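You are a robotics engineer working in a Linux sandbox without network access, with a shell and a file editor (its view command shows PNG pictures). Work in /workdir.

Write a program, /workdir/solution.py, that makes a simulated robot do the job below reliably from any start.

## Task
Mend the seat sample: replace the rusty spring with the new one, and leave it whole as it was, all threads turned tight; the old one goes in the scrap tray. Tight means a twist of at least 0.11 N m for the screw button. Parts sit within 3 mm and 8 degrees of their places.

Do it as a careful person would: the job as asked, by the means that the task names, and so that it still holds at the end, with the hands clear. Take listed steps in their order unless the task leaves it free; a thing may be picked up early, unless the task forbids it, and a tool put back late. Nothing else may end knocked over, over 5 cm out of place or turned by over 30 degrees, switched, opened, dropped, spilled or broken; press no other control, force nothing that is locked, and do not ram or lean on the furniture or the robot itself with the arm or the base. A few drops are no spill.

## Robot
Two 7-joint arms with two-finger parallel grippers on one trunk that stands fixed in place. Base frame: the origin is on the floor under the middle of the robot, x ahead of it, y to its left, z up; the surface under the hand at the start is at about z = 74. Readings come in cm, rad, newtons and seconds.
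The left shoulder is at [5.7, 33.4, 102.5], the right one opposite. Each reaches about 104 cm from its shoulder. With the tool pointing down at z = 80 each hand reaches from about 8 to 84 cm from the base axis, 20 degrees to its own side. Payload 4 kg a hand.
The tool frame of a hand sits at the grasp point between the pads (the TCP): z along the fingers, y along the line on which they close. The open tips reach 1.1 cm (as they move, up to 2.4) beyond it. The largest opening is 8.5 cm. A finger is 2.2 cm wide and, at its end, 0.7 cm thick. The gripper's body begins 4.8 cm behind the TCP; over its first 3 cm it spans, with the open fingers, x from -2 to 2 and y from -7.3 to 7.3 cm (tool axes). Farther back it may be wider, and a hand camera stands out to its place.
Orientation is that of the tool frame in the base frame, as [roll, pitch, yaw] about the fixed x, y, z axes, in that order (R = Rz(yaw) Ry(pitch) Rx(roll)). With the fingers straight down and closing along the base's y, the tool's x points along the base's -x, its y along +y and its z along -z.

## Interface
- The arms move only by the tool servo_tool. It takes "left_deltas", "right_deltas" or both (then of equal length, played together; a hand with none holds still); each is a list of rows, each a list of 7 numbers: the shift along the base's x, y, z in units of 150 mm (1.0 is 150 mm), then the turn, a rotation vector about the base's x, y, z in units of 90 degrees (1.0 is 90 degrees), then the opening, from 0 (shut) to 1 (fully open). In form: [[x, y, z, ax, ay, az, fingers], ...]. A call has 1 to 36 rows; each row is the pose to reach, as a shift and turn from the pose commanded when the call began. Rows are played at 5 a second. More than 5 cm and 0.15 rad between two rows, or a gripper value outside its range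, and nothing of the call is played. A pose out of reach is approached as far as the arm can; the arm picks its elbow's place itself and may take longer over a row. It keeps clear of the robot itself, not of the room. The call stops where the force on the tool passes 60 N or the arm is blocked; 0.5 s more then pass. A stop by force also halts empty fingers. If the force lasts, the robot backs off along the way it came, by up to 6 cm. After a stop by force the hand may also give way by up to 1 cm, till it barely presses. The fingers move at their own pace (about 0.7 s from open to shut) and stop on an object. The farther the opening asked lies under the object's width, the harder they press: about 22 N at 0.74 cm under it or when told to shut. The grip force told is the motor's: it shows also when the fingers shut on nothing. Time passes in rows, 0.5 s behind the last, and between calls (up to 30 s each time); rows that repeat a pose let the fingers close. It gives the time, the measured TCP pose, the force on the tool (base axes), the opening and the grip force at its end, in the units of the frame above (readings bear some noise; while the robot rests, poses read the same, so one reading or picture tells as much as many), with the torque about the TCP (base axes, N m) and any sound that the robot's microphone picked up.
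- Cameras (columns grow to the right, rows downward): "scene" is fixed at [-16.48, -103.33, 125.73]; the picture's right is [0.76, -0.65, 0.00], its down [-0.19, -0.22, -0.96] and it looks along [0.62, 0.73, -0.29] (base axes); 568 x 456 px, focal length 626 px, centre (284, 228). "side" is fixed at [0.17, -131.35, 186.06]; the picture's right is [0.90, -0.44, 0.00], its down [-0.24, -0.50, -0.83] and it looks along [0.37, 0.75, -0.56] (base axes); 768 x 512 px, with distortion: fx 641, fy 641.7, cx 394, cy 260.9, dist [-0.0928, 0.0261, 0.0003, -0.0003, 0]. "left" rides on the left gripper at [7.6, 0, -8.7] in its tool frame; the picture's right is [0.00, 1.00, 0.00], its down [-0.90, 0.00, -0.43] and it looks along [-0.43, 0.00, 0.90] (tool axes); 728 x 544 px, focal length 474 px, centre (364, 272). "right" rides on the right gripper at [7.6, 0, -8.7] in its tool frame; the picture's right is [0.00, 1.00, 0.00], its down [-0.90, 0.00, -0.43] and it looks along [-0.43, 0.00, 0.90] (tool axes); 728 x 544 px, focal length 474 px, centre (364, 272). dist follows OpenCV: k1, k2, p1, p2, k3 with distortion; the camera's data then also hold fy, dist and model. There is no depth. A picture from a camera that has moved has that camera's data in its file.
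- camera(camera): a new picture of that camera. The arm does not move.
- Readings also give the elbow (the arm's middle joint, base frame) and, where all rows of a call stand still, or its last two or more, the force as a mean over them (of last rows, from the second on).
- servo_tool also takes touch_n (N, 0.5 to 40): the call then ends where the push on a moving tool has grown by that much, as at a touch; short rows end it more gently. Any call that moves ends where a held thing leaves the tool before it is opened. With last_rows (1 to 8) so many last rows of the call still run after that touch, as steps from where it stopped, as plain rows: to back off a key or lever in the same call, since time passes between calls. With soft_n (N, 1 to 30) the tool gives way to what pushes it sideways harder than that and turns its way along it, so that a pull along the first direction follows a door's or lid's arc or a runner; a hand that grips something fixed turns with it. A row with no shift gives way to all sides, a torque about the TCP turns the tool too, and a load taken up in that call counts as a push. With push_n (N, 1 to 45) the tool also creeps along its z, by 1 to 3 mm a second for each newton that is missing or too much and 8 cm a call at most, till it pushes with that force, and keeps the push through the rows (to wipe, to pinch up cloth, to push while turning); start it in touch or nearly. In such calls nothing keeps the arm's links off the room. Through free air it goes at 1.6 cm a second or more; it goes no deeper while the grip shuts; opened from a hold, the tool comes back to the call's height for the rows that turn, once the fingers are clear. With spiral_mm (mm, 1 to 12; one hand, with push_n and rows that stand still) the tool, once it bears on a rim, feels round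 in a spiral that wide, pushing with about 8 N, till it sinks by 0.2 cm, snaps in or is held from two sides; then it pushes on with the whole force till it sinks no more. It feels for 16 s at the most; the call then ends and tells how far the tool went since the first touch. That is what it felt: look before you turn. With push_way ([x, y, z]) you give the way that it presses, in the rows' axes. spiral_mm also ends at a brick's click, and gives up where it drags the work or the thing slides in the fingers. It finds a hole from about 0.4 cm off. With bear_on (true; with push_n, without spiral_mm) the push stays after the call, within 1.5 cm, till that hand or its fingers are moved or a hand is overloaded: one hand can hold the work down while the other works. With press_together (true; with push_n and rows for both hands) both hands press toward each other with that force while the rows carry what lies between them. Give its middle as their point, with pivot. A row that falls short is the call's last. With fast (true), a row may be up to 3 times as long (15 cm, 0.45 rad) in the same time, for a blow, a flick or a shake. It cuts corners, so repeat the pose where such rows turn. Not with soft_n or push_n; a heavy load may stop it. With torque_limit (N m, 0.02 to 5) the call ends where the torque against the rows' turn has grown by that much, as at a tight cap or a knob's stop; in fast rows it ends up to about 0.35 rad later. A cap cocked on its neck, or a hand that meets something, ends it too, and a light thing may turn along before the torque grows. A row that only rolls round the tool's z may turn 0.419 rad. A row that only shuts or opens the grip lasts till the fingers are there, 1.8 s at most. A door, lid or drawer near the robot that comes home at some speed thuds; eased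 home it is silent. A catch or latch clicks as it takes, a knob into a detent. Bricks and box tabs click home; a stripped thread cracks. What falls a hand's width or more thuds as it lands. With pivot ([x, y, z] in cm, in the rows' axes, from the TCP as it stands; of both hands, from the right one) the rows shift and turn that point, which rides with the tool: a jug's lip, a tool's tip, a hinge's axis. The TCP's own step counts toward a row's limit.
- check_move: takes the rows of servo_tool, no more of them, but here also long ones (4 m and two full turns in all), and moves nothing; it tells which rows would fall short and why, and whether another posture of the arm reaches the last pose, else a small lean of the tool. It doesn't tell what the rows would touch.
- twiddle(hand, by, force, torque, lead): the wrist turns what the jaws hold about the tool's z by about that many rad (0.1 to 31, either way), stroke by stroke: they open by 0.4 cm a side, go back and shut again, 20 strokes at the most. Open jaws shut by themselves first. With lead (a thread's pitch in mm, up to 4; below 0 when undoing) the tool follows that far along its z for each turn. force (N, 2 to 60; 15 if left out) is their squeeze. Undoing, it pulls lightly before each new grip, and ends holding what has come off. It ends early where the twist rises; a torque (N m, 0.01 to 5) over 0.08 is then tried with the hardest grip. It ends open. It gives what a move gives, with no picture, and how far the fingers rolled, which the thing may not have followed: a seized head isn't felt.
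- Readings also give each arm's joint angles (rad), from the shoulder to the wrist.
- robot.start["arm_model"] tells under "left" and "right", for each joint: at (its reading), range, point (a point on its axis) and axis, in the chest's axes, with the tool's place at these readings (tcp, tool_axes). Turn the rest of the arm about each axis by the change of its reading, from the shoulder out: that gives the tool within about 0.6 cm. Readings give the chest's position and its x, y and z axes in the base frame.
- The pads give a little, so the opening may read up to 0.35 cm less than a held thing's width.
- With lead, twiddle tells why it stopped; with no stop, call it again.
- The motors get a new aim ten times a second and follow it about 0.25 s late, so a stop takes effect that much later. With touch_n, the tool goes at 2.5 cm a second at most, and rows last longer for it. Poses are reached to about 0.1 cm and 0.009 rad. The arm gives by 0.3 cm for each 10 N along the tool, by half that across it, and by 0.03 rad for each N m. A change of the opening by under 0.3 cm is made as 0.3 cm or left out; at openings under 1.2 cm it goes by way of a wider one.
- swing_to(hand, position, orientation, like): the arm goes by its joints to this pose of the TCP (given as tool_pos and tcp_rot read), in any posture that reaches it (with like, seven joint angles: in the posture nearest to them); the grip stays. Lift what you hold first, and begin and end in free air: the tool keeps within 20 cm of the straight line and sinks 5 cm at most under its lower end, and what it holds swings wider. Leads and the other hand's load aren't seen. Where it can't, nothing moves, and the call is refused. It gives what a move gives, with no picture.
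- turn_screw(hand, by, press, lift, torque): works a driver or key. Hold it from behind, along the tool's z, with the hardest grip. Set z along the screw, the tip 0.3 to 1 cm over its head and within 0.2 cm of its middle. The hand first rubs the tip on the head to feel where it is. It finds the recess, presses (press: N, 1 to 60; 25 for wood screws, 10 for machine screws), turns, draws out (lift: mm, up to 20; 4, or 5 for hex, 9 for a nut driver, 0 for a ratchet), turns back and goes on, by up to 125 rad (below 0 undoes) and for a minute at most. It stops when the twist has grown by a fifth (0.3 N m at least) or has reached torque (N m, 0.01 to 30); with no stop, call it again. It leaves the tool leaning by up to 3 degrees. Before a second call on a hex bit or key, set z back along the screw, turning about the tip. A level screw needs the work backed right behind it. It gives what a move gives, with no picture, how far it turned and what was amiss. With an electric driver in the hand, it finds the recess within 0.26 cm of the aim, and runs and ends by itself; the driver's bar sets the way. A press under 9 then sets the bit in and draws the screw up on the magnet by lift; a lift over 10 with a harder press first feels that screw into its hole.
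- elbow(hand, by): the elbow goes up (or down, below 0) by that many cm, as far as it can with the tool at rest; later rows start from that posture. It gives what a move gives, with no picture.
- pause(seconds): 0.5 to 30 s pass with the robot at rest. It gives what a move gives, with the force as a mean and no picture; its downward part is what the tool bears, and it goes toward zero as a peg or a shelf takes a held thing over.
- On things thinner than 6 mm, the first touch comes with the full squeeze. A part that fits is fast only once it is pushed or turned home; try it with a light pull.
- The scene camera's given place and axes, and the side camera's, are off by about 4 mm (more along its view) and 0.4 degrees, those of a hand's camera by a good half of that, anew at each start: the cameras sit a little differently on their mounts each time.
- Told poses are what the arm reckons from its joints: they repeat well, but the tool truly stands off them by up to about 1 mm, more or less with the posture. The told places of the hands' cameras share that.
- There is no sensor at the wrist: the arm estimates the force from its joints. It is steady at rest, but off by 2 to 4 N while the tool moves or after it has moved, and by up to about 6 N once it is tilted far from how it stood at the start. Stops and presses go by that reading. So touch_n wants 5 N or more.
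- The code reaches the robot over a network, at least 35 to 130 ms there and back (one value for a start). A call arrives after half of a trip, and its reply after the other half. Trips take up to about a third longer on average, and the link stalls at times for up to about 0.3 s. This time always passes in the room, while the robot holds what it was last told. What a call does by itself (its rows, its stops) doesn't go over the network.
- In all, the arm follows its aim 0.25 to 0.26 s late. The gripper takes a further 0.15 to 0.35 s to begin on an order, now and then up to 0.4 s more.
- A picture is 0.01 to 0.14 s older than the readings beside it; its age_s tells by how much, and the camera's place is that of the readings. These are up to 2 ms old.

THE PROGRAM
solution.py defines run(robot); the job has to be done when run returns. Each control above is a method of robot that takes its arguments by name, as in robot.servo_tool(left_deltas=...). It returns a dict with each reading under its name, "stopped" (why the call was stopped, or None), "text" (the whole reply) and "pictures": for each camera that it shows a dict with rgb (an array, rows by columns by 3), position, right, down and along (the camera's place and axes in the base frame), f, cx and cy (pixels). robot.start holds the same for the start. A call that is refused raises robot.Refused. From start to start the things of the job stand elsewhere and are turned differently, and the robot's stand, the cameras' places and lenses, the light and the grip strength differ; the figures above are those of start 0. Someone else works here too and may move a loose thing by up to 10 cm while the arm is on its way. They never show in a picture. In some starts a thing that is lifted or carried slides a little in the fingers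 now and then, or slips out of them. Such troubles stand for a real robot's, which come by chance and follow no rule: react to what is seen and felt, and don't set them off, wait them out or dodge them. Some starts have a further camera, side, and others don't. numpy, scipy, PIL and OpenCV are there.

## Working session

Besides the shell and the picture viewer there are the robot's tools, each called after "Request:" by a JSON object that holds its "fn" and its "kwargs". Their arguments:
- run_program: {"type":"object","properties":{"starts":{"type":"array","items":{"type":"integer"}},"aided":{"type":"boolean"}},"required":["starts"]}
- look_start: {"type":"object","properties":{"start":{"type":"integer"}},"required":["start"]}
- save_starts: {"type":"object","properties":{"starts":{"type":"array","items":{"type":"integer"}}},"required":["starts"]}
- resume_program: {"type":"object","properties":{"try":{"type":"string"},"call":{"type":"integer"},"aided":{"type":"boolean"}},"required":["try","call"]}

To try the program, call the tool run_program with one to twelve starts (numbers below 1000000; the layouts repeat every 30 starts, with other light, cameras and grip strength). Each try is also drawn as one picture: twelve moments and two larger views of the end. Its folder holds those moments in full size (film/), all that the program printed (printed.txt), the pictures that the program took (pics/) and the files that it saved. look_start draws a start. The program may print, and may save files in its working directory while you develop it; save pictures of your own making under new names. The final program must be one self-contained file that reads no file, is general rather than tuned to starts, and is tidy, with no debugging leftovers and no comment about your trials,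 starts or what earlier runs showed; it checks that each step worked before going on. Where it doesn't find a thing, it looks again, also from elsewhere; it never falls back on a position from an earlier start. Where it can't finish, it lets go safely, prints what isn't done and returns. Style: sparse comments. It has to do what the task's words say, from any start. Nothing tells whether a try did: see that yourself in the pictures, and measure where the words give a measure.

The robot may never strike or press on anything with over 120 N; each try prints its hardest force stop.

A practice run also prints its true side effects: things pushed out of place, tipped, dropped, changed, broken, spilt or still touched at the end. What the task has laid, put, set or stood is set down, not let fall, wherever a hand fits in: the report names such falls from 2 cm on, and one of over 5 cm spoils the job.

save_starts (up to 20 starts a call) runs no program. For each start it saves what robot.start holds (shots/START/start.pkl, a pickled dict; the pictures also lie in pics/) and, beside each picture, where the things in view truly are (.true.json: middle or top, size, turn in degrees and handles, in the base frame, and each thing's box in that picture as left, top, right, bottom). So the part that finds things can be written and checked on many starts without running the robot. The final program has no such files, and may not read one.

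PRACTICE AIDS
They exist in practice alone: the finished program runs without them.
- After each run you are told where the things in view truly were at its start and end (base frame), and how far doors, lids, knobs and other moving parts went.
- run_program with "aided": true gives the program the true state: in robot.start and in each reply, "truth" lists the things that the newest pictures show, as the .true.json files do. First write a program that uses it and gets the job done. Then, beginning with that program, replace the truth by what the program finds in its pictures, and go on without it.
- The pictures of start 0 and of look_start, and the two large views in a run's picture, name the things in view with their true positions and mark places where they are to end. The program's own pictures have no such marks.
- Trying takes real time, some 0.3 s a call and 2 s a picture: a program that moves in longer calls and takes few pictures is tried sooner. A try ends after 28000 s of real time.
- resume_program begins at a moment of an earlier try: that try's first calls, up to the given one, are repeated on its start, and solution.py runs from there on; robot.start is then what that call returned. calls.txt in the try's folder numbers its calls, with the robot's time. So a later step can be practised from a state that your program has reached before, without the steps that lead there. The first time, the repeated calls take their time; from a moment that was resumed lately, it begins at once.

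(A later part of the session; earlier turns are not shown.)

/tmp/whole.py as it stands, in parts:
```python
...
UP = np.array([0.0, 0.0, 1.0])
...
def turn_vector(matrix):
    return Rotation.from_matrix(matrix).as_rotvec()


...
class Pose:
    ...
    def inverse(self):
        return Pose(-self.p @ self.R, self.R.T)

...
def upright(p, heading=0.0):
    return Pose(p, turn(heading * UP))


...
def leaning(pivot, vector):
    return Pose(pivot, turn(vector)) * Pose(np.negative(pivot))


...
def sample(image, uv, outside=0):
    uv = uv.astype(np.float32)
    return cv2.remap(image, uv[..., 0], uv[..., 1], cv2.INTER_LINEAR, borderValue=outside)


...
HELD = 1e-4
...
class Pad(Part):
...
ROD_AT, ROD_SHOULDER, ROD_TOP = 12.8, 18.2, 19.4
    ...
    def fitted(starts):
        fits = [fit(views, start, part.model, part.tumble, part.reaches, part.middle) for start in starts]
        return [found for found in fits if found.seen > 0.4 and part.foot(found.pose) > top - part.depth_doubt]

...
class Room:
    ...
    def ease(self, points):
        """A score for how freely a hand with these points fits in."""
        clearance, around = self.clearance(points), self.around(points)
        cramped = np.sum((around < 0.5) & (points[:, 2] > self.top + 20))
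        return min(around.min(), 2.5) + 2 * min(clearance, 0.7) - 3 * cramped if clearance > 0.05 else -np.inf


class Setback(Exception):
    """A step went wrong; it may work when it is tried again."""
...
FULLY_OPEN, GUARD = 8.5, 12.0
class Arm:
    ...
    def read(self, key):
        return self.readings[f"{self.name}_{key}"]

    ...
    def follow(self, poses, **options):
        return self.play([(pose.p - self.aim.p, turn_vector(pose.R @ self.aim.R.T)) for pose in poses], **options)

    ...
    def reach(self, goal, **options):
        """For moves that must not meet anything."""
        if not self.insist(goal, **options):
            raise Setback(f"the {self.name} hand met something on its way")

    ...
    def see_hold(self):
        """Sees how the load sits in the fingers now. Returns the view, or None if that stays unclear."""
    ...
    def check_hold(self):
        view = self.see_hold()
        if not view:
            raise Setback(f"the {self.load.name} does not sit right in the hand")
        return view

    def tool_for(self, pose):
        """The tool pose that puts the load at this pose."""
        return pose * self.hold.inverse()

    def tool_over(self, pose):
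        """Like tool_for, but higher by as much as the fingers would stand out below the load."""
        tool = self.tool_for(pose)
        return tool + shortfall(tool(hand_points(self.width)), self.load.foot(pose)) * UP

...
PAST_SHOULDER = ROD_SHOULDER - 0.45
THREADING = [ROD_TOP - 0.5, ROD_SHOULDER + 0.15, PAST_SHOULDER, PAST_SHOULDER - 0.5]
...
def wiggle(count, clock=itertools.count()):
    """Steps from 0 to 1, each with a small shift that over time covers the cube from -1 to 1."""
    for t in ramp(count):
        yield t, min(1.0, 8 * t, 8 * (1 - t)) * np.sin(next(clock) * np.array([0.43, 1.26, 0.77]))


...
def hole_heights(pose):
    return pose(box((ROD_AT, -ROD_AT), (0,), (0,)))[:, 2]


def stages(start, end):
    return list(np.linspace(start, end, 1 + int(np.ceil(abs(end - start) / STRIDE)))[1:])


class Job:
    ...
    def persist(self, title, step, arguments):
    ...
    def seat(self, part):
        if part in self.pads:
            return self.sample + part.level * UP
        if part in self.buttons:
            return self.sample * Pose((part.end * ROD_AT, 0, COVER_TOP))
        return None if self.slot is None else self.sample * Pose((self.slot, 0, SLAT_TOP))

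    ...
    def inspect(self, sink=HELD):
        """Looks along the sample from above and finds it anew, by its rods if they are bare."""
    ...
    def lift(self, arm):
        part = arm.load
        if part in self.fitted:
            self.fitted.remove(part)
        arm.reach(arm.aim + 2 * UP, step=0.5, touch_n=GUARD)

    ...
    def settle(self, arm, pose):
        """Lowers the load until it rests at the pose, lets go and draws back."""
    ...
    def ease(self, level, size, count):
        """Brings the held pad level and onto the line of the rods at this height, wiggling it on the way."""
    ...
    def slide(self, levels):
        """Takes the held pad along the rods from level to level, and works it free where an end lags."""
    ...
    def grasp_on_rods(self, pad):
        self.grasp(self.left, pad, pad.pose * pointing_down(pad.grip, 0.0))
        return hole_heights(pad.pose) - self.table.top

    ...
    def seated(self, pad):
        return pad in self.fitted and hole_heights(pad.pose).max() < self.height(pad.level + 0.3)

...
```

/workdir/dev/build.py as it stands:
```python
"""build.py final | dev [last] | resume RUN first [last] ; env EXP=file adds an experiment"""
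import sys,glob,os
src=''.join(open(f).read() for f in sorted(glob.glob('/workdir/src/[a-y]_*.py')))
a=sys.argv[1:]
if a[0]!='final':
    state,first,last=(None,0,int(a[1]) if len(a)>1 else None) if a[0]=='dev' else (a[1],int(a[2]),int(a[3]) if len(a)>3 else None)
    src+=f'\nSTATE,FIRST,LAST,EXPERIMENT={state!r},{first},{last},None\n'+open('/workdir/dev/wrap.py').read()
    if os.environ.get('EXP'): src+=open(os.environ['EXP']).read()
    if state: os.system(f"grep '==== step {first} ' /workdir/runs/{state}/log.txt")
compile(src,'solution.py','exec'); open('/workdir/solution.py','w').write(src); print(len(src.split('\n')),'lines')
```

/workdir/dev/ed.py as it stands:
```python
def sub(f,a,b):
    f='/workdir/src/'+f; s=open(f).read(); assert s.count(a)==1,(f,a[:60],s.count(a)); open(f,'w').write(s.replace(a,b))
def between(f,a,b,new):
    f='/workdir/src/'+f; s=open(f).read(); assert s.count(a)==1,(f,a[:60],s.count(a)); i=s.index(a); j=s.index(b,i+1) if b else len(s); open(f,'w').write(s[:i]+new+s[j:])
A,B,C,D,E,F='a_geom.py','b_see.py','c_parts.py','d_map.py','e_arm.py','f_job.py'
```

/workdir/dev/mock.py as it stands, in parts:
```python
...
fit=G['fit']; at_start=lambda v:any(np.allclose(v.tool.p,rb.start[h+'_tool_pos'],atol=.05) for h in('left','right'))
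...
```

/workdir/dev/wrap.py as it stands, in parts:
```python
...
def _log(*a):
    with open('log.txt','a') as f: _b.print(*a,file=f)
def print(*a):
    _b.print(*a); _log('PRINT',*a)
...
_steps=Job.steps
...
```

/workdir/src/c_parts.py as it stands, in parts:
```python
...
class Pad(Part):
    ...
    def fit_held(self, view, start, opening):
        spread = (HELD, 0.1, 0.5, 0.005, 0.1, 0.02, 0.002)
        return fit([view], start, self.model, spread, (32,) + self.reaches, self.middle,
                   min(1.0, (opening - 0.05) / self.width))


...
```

```bash
cd /workdir && cat > dev/tr2.py <<'E'
import sys,re,glob,numpy as np,pickle
from scipy.spatial.transform import Rotation as Ro
np.set_printoptions(precision=3,suppress=True,linewidth=200)
R=[]
for d in sorted(glob.glob('/workdir/runs/'+sys.argv[1]+'_*')):
    buf=[];S=None
    for l in open(d+'/log.txt'):
        m=re.match(r'\s+inspect \[(.*?)\] h=(\S+)',l)
        if m: S=np.array(m[1].split(),float); Sh=float(m[2])
        m=re.match(r'#(\d+)\[.*? l n=(\d+) d=\[(.*?)\] a=\[(.*?)\] o=(\S+) .*-> \[(.*?)\] h',l)
        if m: buf.append((int(m[1]),int(m[2]),np.array(m[3].split(),float),float(m[5]),np.array(m[6].split(),float),'touch' in l))
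        if l.startswith('TRIAL-FAIL'): buf=[]
        elif l.startswith('TRIAL'):
            a=l.split(); res=[np.array(x.split(','),float) for x in a[10:] if not x.startswith('U')]
            i=max(k for k,b in enumerate(buf) if b[3]>6)
            g=buf[i+1][4]; st=[b for b in buf[i+1:] if b[5]]
            v=pickle.load(open(f'{d}/v{st[0][0]+1}.pkl','rb')); Rm=v['tool'][1]
            yaw=np.degrees(np.arctan2(Rm[1,0],Rm[0,0]))-90; pitch=np.degrees(np.arcsin(Rm[2,0]))
            R.append(dict(run=d[-3:],pad=a[1],tag=a[2],par=list(map(float,a[3:8])),S=S,g=g,p=[b[4] for b in st],d=[r[0]-r[1] for r in res],yaw=yaw,pitch=pitch,lag=res[0][:2].mean()))
            buf=[]
pickle.dump(R,open('/tmp/trials.pkl','wb'))
tr=lambda r:np.array([round(r['S'][0]-.5)+.5,round(r['S'][1]-.5)+.5])
for tag in sorted({(r['tag'],*r['par']) for r in R}):
    s=[r for r in R if (r['tag'],*r['par'])==tag]
    print(tag,'meas y-S',np.mean([r['p'][0][1]-r['S'][1] for r in s]).round(3),np.std([r['p'][0][1]-r['S'][1] for r in s]).round(3),'grasp y-S',np.mean([r['g'][1]-r['S'][1] for r in s]).round(3),'x-S',np.mean([r['p'][0][0]-r['S'][0] for r in s]).round(3),np.std([r['p'][0][0]-r['S'][0] for r in s]).round(3),'yaw',np.mean([r['yaw'] for r in s]).round(2),np.std([r['yaw'] for r in s]).round(2))
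s=[r for r in R if r['tag']!='wig']
X=np.array([[r['p'][0][1]-r['g'][1],r['g'][1]-tr(r)[1],r['p'][0][0]-tr(r)[0],r['yaw'],r['pitch'],1] for r in s]); y=np.array([r['d'][0] for r in s])
c=np.linalg.lstsq(X,y,rcond=None)[0]; res=y-X@c
print('d ~ [move along, grasp along, lateral, yaw, pitch, 1]',c,'se',np.sqrt(np.diag(np.linalg.inv(X.T@X)))*res.std(),'sd',y.std(),res.std())
for lo,hi in zip([-1,-.12,-.08,-.05,-.025,0,.025,.05,.08,.12],[-.12,-.08,-.05,-.025,0,.025,.05,.08,.12,1]):
    k=(X[:,0]>=lo)&(X[:,0]<hi); print(lo,hi,k.sum(),y[k].mean().round(2),abs(y[k]).mean().round(2),(abs(y[k])>.5).mean().round(2))
E
python3 dev/tr2.py 032
```

```text
('base', 0.0, 0.0, 0.0, 0.75, 0.0) meas y-S 0.009 0.044 grasp y-S -0.001 x-S -0.011 0.025 yaw 0.02 0.15
('dx', -0.1, 0.0, 0.0, 0.75, 0.0) meas y-S -0.073 0.039 grasp y-S -0.004 x-S -0.003 0.037 yaw 0.03 0.13
('dx', -0.05, 0.0, 0.0, 0.75, 0.0) meas y-S -0.008 0.03 grasp y-S -0.017 x-S -0.011 0.023 yaw -0.05 0.15
('dx', 0.05, 0.0, 0.0, 0.75, 0.0) meas y-S 0.062 0.04 grasp y-S -0.009 x-S -0.015 0.029 yaw 0.01 0.13
('dx', 0.1, 0.0, 0.0, 0.75, 0.0) meas y-S 0.11 0.036 grasp y-S -0.005 x-S -0.016 0.026 yaw 0.02 0.15
('dy', 0.0, -0.06, 0.0, 0.75, 0.0) meas y-S -0.006 0.029 grasp y-S -0.005 x-S 0.03 0.027 yaw 0.03 0.18
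('dy', 0.0, 0.06, 0.0, 0.75, 0.0) meas y-S 0.01 0.034 grasp y-S -0.003 x-S -0.037 0.013 yaw 0.01 0.13
('sq', 0.0, 0.0, 0.0, 0.55, 0.0) meas y-S 0.002 0.037 grasp y-S 0.001 x-S -0.013 0.031 yaw -0.04 0.18
('sq', 0.0, 0.0, 0.0, 0.95, 0.0) meas y-S 0.023 0.034 grasp y-S -0.004 x-S -0.01 0.02 yaw 0.01 0.15
('wig', 0.0, 0.0, 0.0, 0.75, 0.05) meas y-S 0.004 0.04 grasp y-S -0.005 x-S -0.006 0.028 yaw -0.02 0.14
('yaw', 0.0, 0.0, -0.014, 0.75, 0.0) meas y-S 0.023 0.033 grasp y-S -0.009 x-S -0.007 0.02 yaw -0.72 0.18
('yaw', 0.0, 0.0, 0.014, 0.75, 0.0) meas y-S 0.015 0.041 grasp y-S -0.001 x-S -0.01 0.018 yaw 0.72 0.15
d ~ [move along, grasp along, lateral, yaw, pitch, 1] [ 2.461 -0.379  0.531 -0.901  0.458 -0.037] se [0.448 0.572 0.74  0.088 0.173 0.031] sd 0.6086295968895201 0.49320191826273213
-1 -0.12 7 -0.01 0.42 0.29
-0.12 -0.08 22 -0.51 0.59 0.41
-0.08 -0.05 27 -0.15 0.39 0.33
-0.05 -0.025 27 -0.07 0.47 0.41
-0.025 0 36 -0.05 0.46 0.31
0 0.025 60 -0.02 0.43 0.33
0.025 0.05 51 0.05 0.35 0.24
0.05 0.08 35 0.17 0.39 0.23
0.08 0.12 43 0.16 0.4 0.28
0.12 1 24 0.44 0.54 0.42
```

```bash
cd /workdir
python3 - <<'E'
import glob,numpy as np,collections
np.set_printoptions(precision=2,suppress=True,linewidth=200)
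A=collections.defaultdict(list);B=collections.defaultdict(list);PS=collections.defaultdict(list)
for d in sorted(glob.glob('/workdir/runs/032_*')):
    for l in open(d+'/log.txt'):
        if l.startswith('TRIAL '):
            a=l.split(); r=[np.array(x.split(','),float) for x in a[10:] if not x.startswith('U')]
            if a[2] in('base','sq','wig'): PS[d[-3:],a[1]].append(r[0][0]-r[0][1])
            if len(r)>1: A[a[1]].append((r[0][0]-r[0][1],r[1][0]-r[1][1],r[1][:2].mean()-r[0][:2].mean()))
            B[a[1]]+=[abs(x[0]-x[1]) for x in r]
for k,v in A.items():
    v=np.array(v); print(k,'max |d|',np.sort(B[k])[-8:])
    for lo,hi in((0,.3),(.3,.6),(.6,.9),(.9,1.3)):
        s=v[(abs(v[:,0])>=lo)&(abs(v[:,0])<hi)]; print('  first',lo,hi,len(s),'growth',np.mean(abs(s[:,1])-abs(s[:,0])).round(2),np.max(abs(s[:,1])-abs(s[:,0])).round(2),'slip',s[:,2].mean().round(2),s[:,2].min().round(2))
for r in sorted({k[0] for k in PS}): print(r,[f"{np.mean(PS[r,p]):+.2f}±{np.std(PS[r,p]):.2f}" for p in('soft','firm','felt')])
E
for r in 137 139 140; do grep -B7 -m1 TRIAL-FAIL runs/032_start$r/log.txt | cut -c1-190; done
```

```text
soft max |d| [1.93 1.93 2.07 2.08 2.21 2.24 2.31 2.34]
  first 0 0.3 65 growth 0.12 1.93 slip 0.03 -0.26
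  first 0.3 0.6 22 growth 0.3 1.53 slip 0.03 -0.16
  first 0.6 0.9 8 growth 0.91 1.49 slip -0.05 -0.34
  first 0.9 1.3 19 growth 0.49 1.24 slip -0.17 -1.28
firm max |d| [1.91 1.94 1.94 1.95 1.98 1.99 2.   2.08]
  first 0 0.3 79 growth 0.11 1.24 slip 0.01 -1.03
  first 0.3 0.6 9 growth 0.56 1.5 slip 0.03 -0.1
  first 0.6 0.9 10 growth 0.5 1.29 slip -0.01 -0.26
  first 0.9 1.3 18 growth 0.68 1.09 slip -0.2 -0.53
felt max |d| [1.92 1.97 2.06 2.09 2.12 2.34 2.36 2.41]
  first 0 0.3 85 growth 0.16 1.96 slip 0.04 -1.18
  first 0.3 0.6 24 growth 0.19 1.65 slip 0.03 -0.16
  first 0.6 0.9 4 growth 0.94 1.52 slip 0.02 -0.09
  first 0.9 1.3 10 growth 0.54 1.46 slip -0.04 -0.27
122 ['+0.13±0.07', '-0.09±0.03', '-0.15±0.15']
124 ['+0.17±0.61', '-0.03±0.29', '+0.09±0.21']
130 ['+0.12±0.10', '-0.11±0.24', '-0.08±0.12']
137 ['+0.10±0.32', '+0.08±0.47', '+0.18±0.35']
138 ['+0.65±0.53', '+0.15±0.40', '+0.12±0.28']
139 ['+0.36±0.47', '-0.16±0.07', '-0.28±0.11']
140 ['+0.20±0.19', '-0.08±0.06', '-0.12±0.20']
143 ['+0.39±0.45', '-0.02±0.62', '-0.16±0.16']
#626[764|1286] l n=3 d=[-0.01  0.02  0.89] a=[0. 0. 0.] o=4.7 {'touch_n': 12.0} -> [60.49  8.6  90.55] h=1.57 q7=-1.84 el=17 F=[-1.4, 2.5, 0.6] Tz=0.13 w=4.9 gf=4.3 
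     H firm foam pad [-0.1   0.01  2.25] tilt 0 CHANGED
#627 pic left
     fit_held firm foam pad hold=[-0.   -0.    3.33] rot=[ 0.   -0.09  0.01] world=[60.48  8.59 87.22] h=90.01 tilt=0.23 m=1.00 s=0.34
#628[765|1290] l n=3 d=[ 0.01 -0.    0.92] a=[ 0. -0.  0.] o=4.7 {'touch_n': 12.0} -> [60.51  8.6  91.4 ] h=1.57 q7=-1.84 el=17 F=[-0.4, 1.6, 0.3] Tz=0.1 w=4.69 gf=0.1 STOP
     ~ stopped in row 3 (left hand): the held thing left the tool; the commanded pose is now the measured one
     H firm foam pad [-0.1  -0.01  3.1 ] tilt 0 CHANGED
TRIAL-FAIL firm dx 0.75 the firm foam pad is not in the hand
#907[1101|1896] l n=3 d=[-0.06  0.02  0.87] a=[ 0. -0.  0.] o=4.7 {'touch_n': 12.0} -> [60.47  8.51 89.31] h=1.58 q7=-1.86 el=17 F=[-1.1, -1.7, -1.5] Tz=-0.02 w=5.65 gf=0.1 STOP
     ~ stopped in row 3 (left hand): the held thing left the tool; the commanded pose is now the measured one
     H felt pad [-0.13  0.03  2.51] tilt 0 
#908 pic left
     fit_held felt pad hold=[-0.    0.05  3.45] rot=[-0.   -0.37  0.32] world=[60.52  8.53 85.86] h=89.98 tilt=0.04 m=0.89 s=0.42
#909[1102|1900] l n=3 d=[0.05 0.01 1.02] a=[-0.01 -0.   -0.  ] o=4.7 {'touch_n': 12.0} -> [60.55  8.5  90.4 ] h=1.58 q7=-1.86 el=17 F=[0.1, -4.0, 0.4] Tz=-0.03 w=4.75 gf=0.1 
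     H felt pad [-0.12 -0.06  3.6 ] tilt 0 CHANGED
TRIAL-FAIL felt base 0.75 the felt pad is not in the hand
     ~ stopped in row 12 (left hand): the held thing left the tool; the commanded pose is now the measured one
     H felt pad [-0.04 -0.02  2.68] tilt 0 
#1033 pic left
     T edge foam block (60.4, -4.2, 83.2) -90.0 0 80.2
     fit_held felt pad hold=[-0.   -0.03  2.16] rot=[ 0.   -0.25  0.08] world=[60.48  8.54 87.32] h=89.82 tilt=0.37 m=0.99 s=0.28
#1034[1116|1891] l n=12 d=[-0.02 -0.07  0.81] a=[ 0. -0.  0.] o=4.7 {'touch_n': 12.0} -> [60.5   8.49 90.26] h=1.57 q7=-1.89 el=19 F=[0.3, 0.2, -0.2] Tz=-0.08 w=4.72 gf=0.2 
     H felt pad [0.02 0.01 3.46] tilt 0 CHANGED
TRIAL-FAIL felt wig 0.75 the felt pad is not in the hand
```

```bash
cd /workdir && cat > /tmp/t2.py <<'E'
import sys,re,glob,numpy as np,collections
np.set_printoptions(precision=2,suppress=True,linewidth=200)
rows=collections.defaultdict(list)
for d in sorted(glob.glob('/workdir/runs/030_*')+glob.glob('/workdir/runs/028_*')+glob.glob('/workdir/runs/021_*')):
    up=collections.defaultdict(list);first={};dn=collections.defaultdict(list);S={};wg=collections.Counter();fb={}
    for l in open(d+'/log.txt'):
        if l.startswith('==== step'): st=int(l.split()[2])
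        m=re.match(r'\s+inspect \[(.*?)\] h=(\S+)',l)
        if m: Sh=float(m[2]);Sp=np.array(m[1].split(),float)
        m=re.match(r'\s+fit_held (\w+).* pad hold=\[(.*?)\] rot=\[(.*?)\] world=\[(.*?)\] h=(\S+)',l)
        if m:
            n=m[1][:4];rot=np.array(m[3].split(),float);w=np.array(m[4].split(),float);h=float(m[5]);hp=np.array(m[2].split(),float)
            if st<8 and w[2]<91.5 and abs(w[0]-Sp[0])<1: up[n].append((h-90,w[0]-Sp[0],hp[1],Sh-90))
            if st>8 and n not in first: first[n]=(rot[2],hp[1],Sh-90)
            if st>8 and w[2]<91.5 and abs(w[0]-Sp[0])<1: dn[n].append(h-90)
        m=re.match(r'\s+ease (\w+) to 17.75 size',l)
        if m and st>8: wg[m[1]]+=1
    for n in first:
        if up[n]: rows[n].append((*np.mean(up[n],0),*first[n],np.mean(dn[n]) if dn[n] else np.nan,wg[n]))
for n,v in rows.items():
    v=np.array(v); print(n,len(v),'cols: b(up est h-90), lateral up, hold y, sample e | free yaw, free y, sample e | dn est h, shoulder tries')
    print('  mean',np.nanmean(v,0),'\n  sd  ',np.nanstd(v,0),'corr(b,freeyaw)',np.corrcoef(v[:,0],v[:,4])[0,1].round(2),'tries',np.bincount(v[:,-1].astype(int)))
E
python3 /tmp/t2.py
```

```text
felt 28 cols: b(up est h-90), lateral up, hold y, sample e | free yaw, free y, sample e | dn est h, shoulder tries
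  mean [-0.44 -0.   -0.    0.01  0.07 -0.   -0.   -0.03  1.  ] 
  sd   [2.08 0.01 0.   0.07 0.12 0.   0.06 0.06 0.  ] corr(b,freeyaw) 0.26 tries [ 0 28]
firm 28 cols: b(up est h-90), lateral up, hold y, sample e | free yaw, free y, sample e | dn est h, shoulder tries
  mean [-0.5   0.   -0.   -0.01 -0.01 -0.    0.02 -3.23  1.18] 
  sd   [ 2.39  0.02  0.    0.07  0.09  0.    0.1  16.62  0.6 ] corr(b,freeyaw) -0.42 tries [ 0 25  2  0  1]
soft 27 cols: b(up est h-90), lateral up, hold y, sample e | free yaw, free y, sample e | dn est h, shoulder tries
  mean [-0.11 -0.01 -0.01  0.04  0.08 -0.01 -0.01 -0.1   1.41] 
  sd   [0.08 0.01 0.01 0.09 0.11 0.01 0.07 0.09 0.95] corr(b,freeyaw) -0.52 tries [ 0 21  4  0  1  1]
cove 9 cols: b(up est h-90), lateral up, hold y, sample e | free yaw, free y, sample e | dn est h, shoulder tries
  mean [ 0.07 -0.02  0.    0.03  0.13 -0.   -0.02  0.02  1.  ] 
  sd   [0.18 0.02 0.   0.06 0.23 0.   0.09 0.18 0.  ] corr(b,freeyaw) 0.45 tries [0 9]
```

```bash
cd /workdir && python3 - <<'E'
exec(open('dev/ed.py').read())
sub(C,'''        spread = (HELD, 0.1, 0.5, 0.005, 0.1, 0.02, 0.002)
        return fit([view], start, self.model, spread, (32,) + self.reaches, self.middle,
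                   min(1.0, (opening - 0.05) / self.width))
''','''        """The fingers keep it centred and straight, so only its slip and pitch are taken from the picture."""
        found = fit([view], start, self.model, (HELD, 0.1, 0.5, 0.005, 0.1, 0.02, 0.002), (32,) + self.reaches,
                    self.middle, min(1.0, (opening - 0.05) / self.width))
        change = start.inverse() * found.pose
        found.pose = start * (leaning(self.middle, turn_vector(change.R) * (0, 1, 0))
                              + (change(self.middle) - self.middle) * UP)
        return found
''')
E
cat > dev/x8.py <<'E'

MODE=[0]; ST={}
def _ends(job): return hole_heights(job.left.pose*job.left.hold)-job.table.top
def _note(job,way):
    arm,pad=job.left,job.left.load; e=_ends(job)
    ST['n']=ST.get('n',0)+1; ST['d']=max(ST.get('d',0),abs(e[0]-e[1])); ST['p']=max(ST.get('p',0),np.degrees(arm.hold.tilt))
    slip=arm.hold(pad.middle)[2]-(pad.grip-pad.middle)[2]; ST['s']=slip
    if way*slip>(0.5 if way>0 else 1.1) or arm.hold.tilt>0.25: raise Setback(f"the {pad.name} sticks on the rods and slips in the fingers")
def _stiff(job,ref,level,size,count):
    arm,pad=job.left,job.left.load; h0=_ends(job).mean()
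    hold=ref+(arm.hold(pad.middle)-ref(pad.middle))
    arm.follow([job.sample*upright((size*x,size*y,h0+t*(level-h0)),0.04*size*s)*hold.inverse() for t,(x,y,s) in wiggle(count)],touch_n=GUARD)
    arm.see_hold(); e=_ends(job); _log(f'     stiff to {level:.2f} size {size} lag {e-level}'); return e
def _slide(job,levels):
    arm,pad=job.left,job.left.load; ref=arm.hold; mode=MODE[0]
    for level in levels:
        way=np.sign(level-_ends(job).mean()); narrows=way<0 and level==PAST_SHOULDER
        tries=[(0.1,36),(0.12,36),(0.14,36),(0.1,36)] if narrows else [(0.05,12),(0.08,18),(0.12,30),(0.2,36)]
        free=mode==1 and (way>0 or level<PAST_SHOULDER-.6)
        for size,count in tries:
            e=_stiff(job,ref,level,size,count) if free else job.ease(level,size,count); _note(job,way)
            lag=way*(level-e)
            if (lag.mean()<0.27 if free else (lag<(0.27 if mode==0 or narrows else 0.45)).all()): break
            ST['r']=ST.get('r',0)+1
            if mode:
                back=max(e[np.argmax(lag)]+0.1*narrows,pad.level+.1)
                _stiff(job,ref,back,0.05,8) if free else job.ease(back,0.05,8)
        else: raise Setback(f"the {pad.name} sticks on the rods")
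        if not free: ref=arm.hold
    if way>0:
        for _ in range(3):
            e=_ends(job)
            if e.min()>ROD_TOP+.15: break
            _stiff(job,ref,e.mean()+min(.9,ROD_TOP+.5-e.min()),0.05,12); _note(job,way)
        else: raise Setback('end hangs')
Job.slide=_slide
def EXPERIMENT(job):
    steps=_steps(job); arm=job.left; MODE[0]=2
    for s in steps[FIRST:4]:
        if not job.persist(*s): return
    rng=np.random.default_rng(int(abs(job.sample.p[0]*1e4+job.sample.p[1]*1e3)))
    def out(tag,res): _log('CYCLE',pad.name[:4],MODE[0],tag,res,ST.get('n',0),ST.get('r',0),f"{ST.get('d',0):.2f} {ST.get('p',0):.1f} {ST.get('s',0):.2f}"); ST.clear()
    for k,pad in((4,job.pads[2]),(5,job.pads[1]),(6,job.pads[0])):
        _log(f'==== trials {pad.name}'); job.inspect()
        for mode in list(rng.permutation(3))+list(rng.permutation(3)):
            MODE[0]=mode; ST.clear(); tag='up'
            try:
                job.slide(stages(job.grasp_on_rods(pad).mean(),ROD_TOP+0.5)); job.lift(arm); out(tag,'ok'); tag='dn'
                arm.check_hold(); arm.hold=arm.hold*Pose((rng.normal()*.035,0,0))
                arm.reach(arm.tool_for(job.sample+(ROD_TOP+0.6)*UP)); arm.reach(arm.tool_for(job.sample+(ROD_TOP+0.3)*UP)); job.fitted.append(pad)
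                lowest=pad.level+arm.tool_over(job.sample).p[2]-arm.tool_for(job.sample).p[2]
                job.slide(THREADING+(stages(THREADING[-1],lowest+0.3) if THREADING[-1]>lowest+.6 else []))
                job.settle(arm,job.seat(pad)); job.inspect(); out(tag,'ok' if job.seated(pad) else 'high')
            except Setback as e:
                out(tag,'lost' if 'not in the hand' in str(e) else 'stuck' if 'stick' in str(e) else 'other'); _log('PRINT',e)
            if arm.load or not job.seated(pad):
                MODE[0]=2
                if not job.persist(*steps[15-k]): return
        MODE[0]=2
        if k<6 and not job.persist(*steps[k]): return
E
EXP=dev/x8.py python3 dev/build.py dev && timeout 570 python3 dev/mock.py 1 0 0 2>&1 | tail -5; grep -c CYCLE /tmp/mock/log.txt; grep -E 'CYCLE|Trace|Error' /tmp/mock/log.txt | head -7
```

```text
1961 lines
mock done 2128 2281
36
CYCLE soft 1 up ok 6 0 0.00 0.0 -0.00
CYCLE soft 1 dn ok 6 0 0.00 0.0 -0.00
CYCLE soft 2 up ok 6 0 0.00 0.0 -0.00
CYCLE soft 2 dn ok 6 0 0.00 0.0 -0.00
CYCLE soft 0 up ok 6 0 0.00 0.0 -0.00
CYCLE soft 0 dn ok 6 0 0.00 0.0 -0.00
CYCLE soft 2 up ok 6 0 0.00 0.0 -0.00
```

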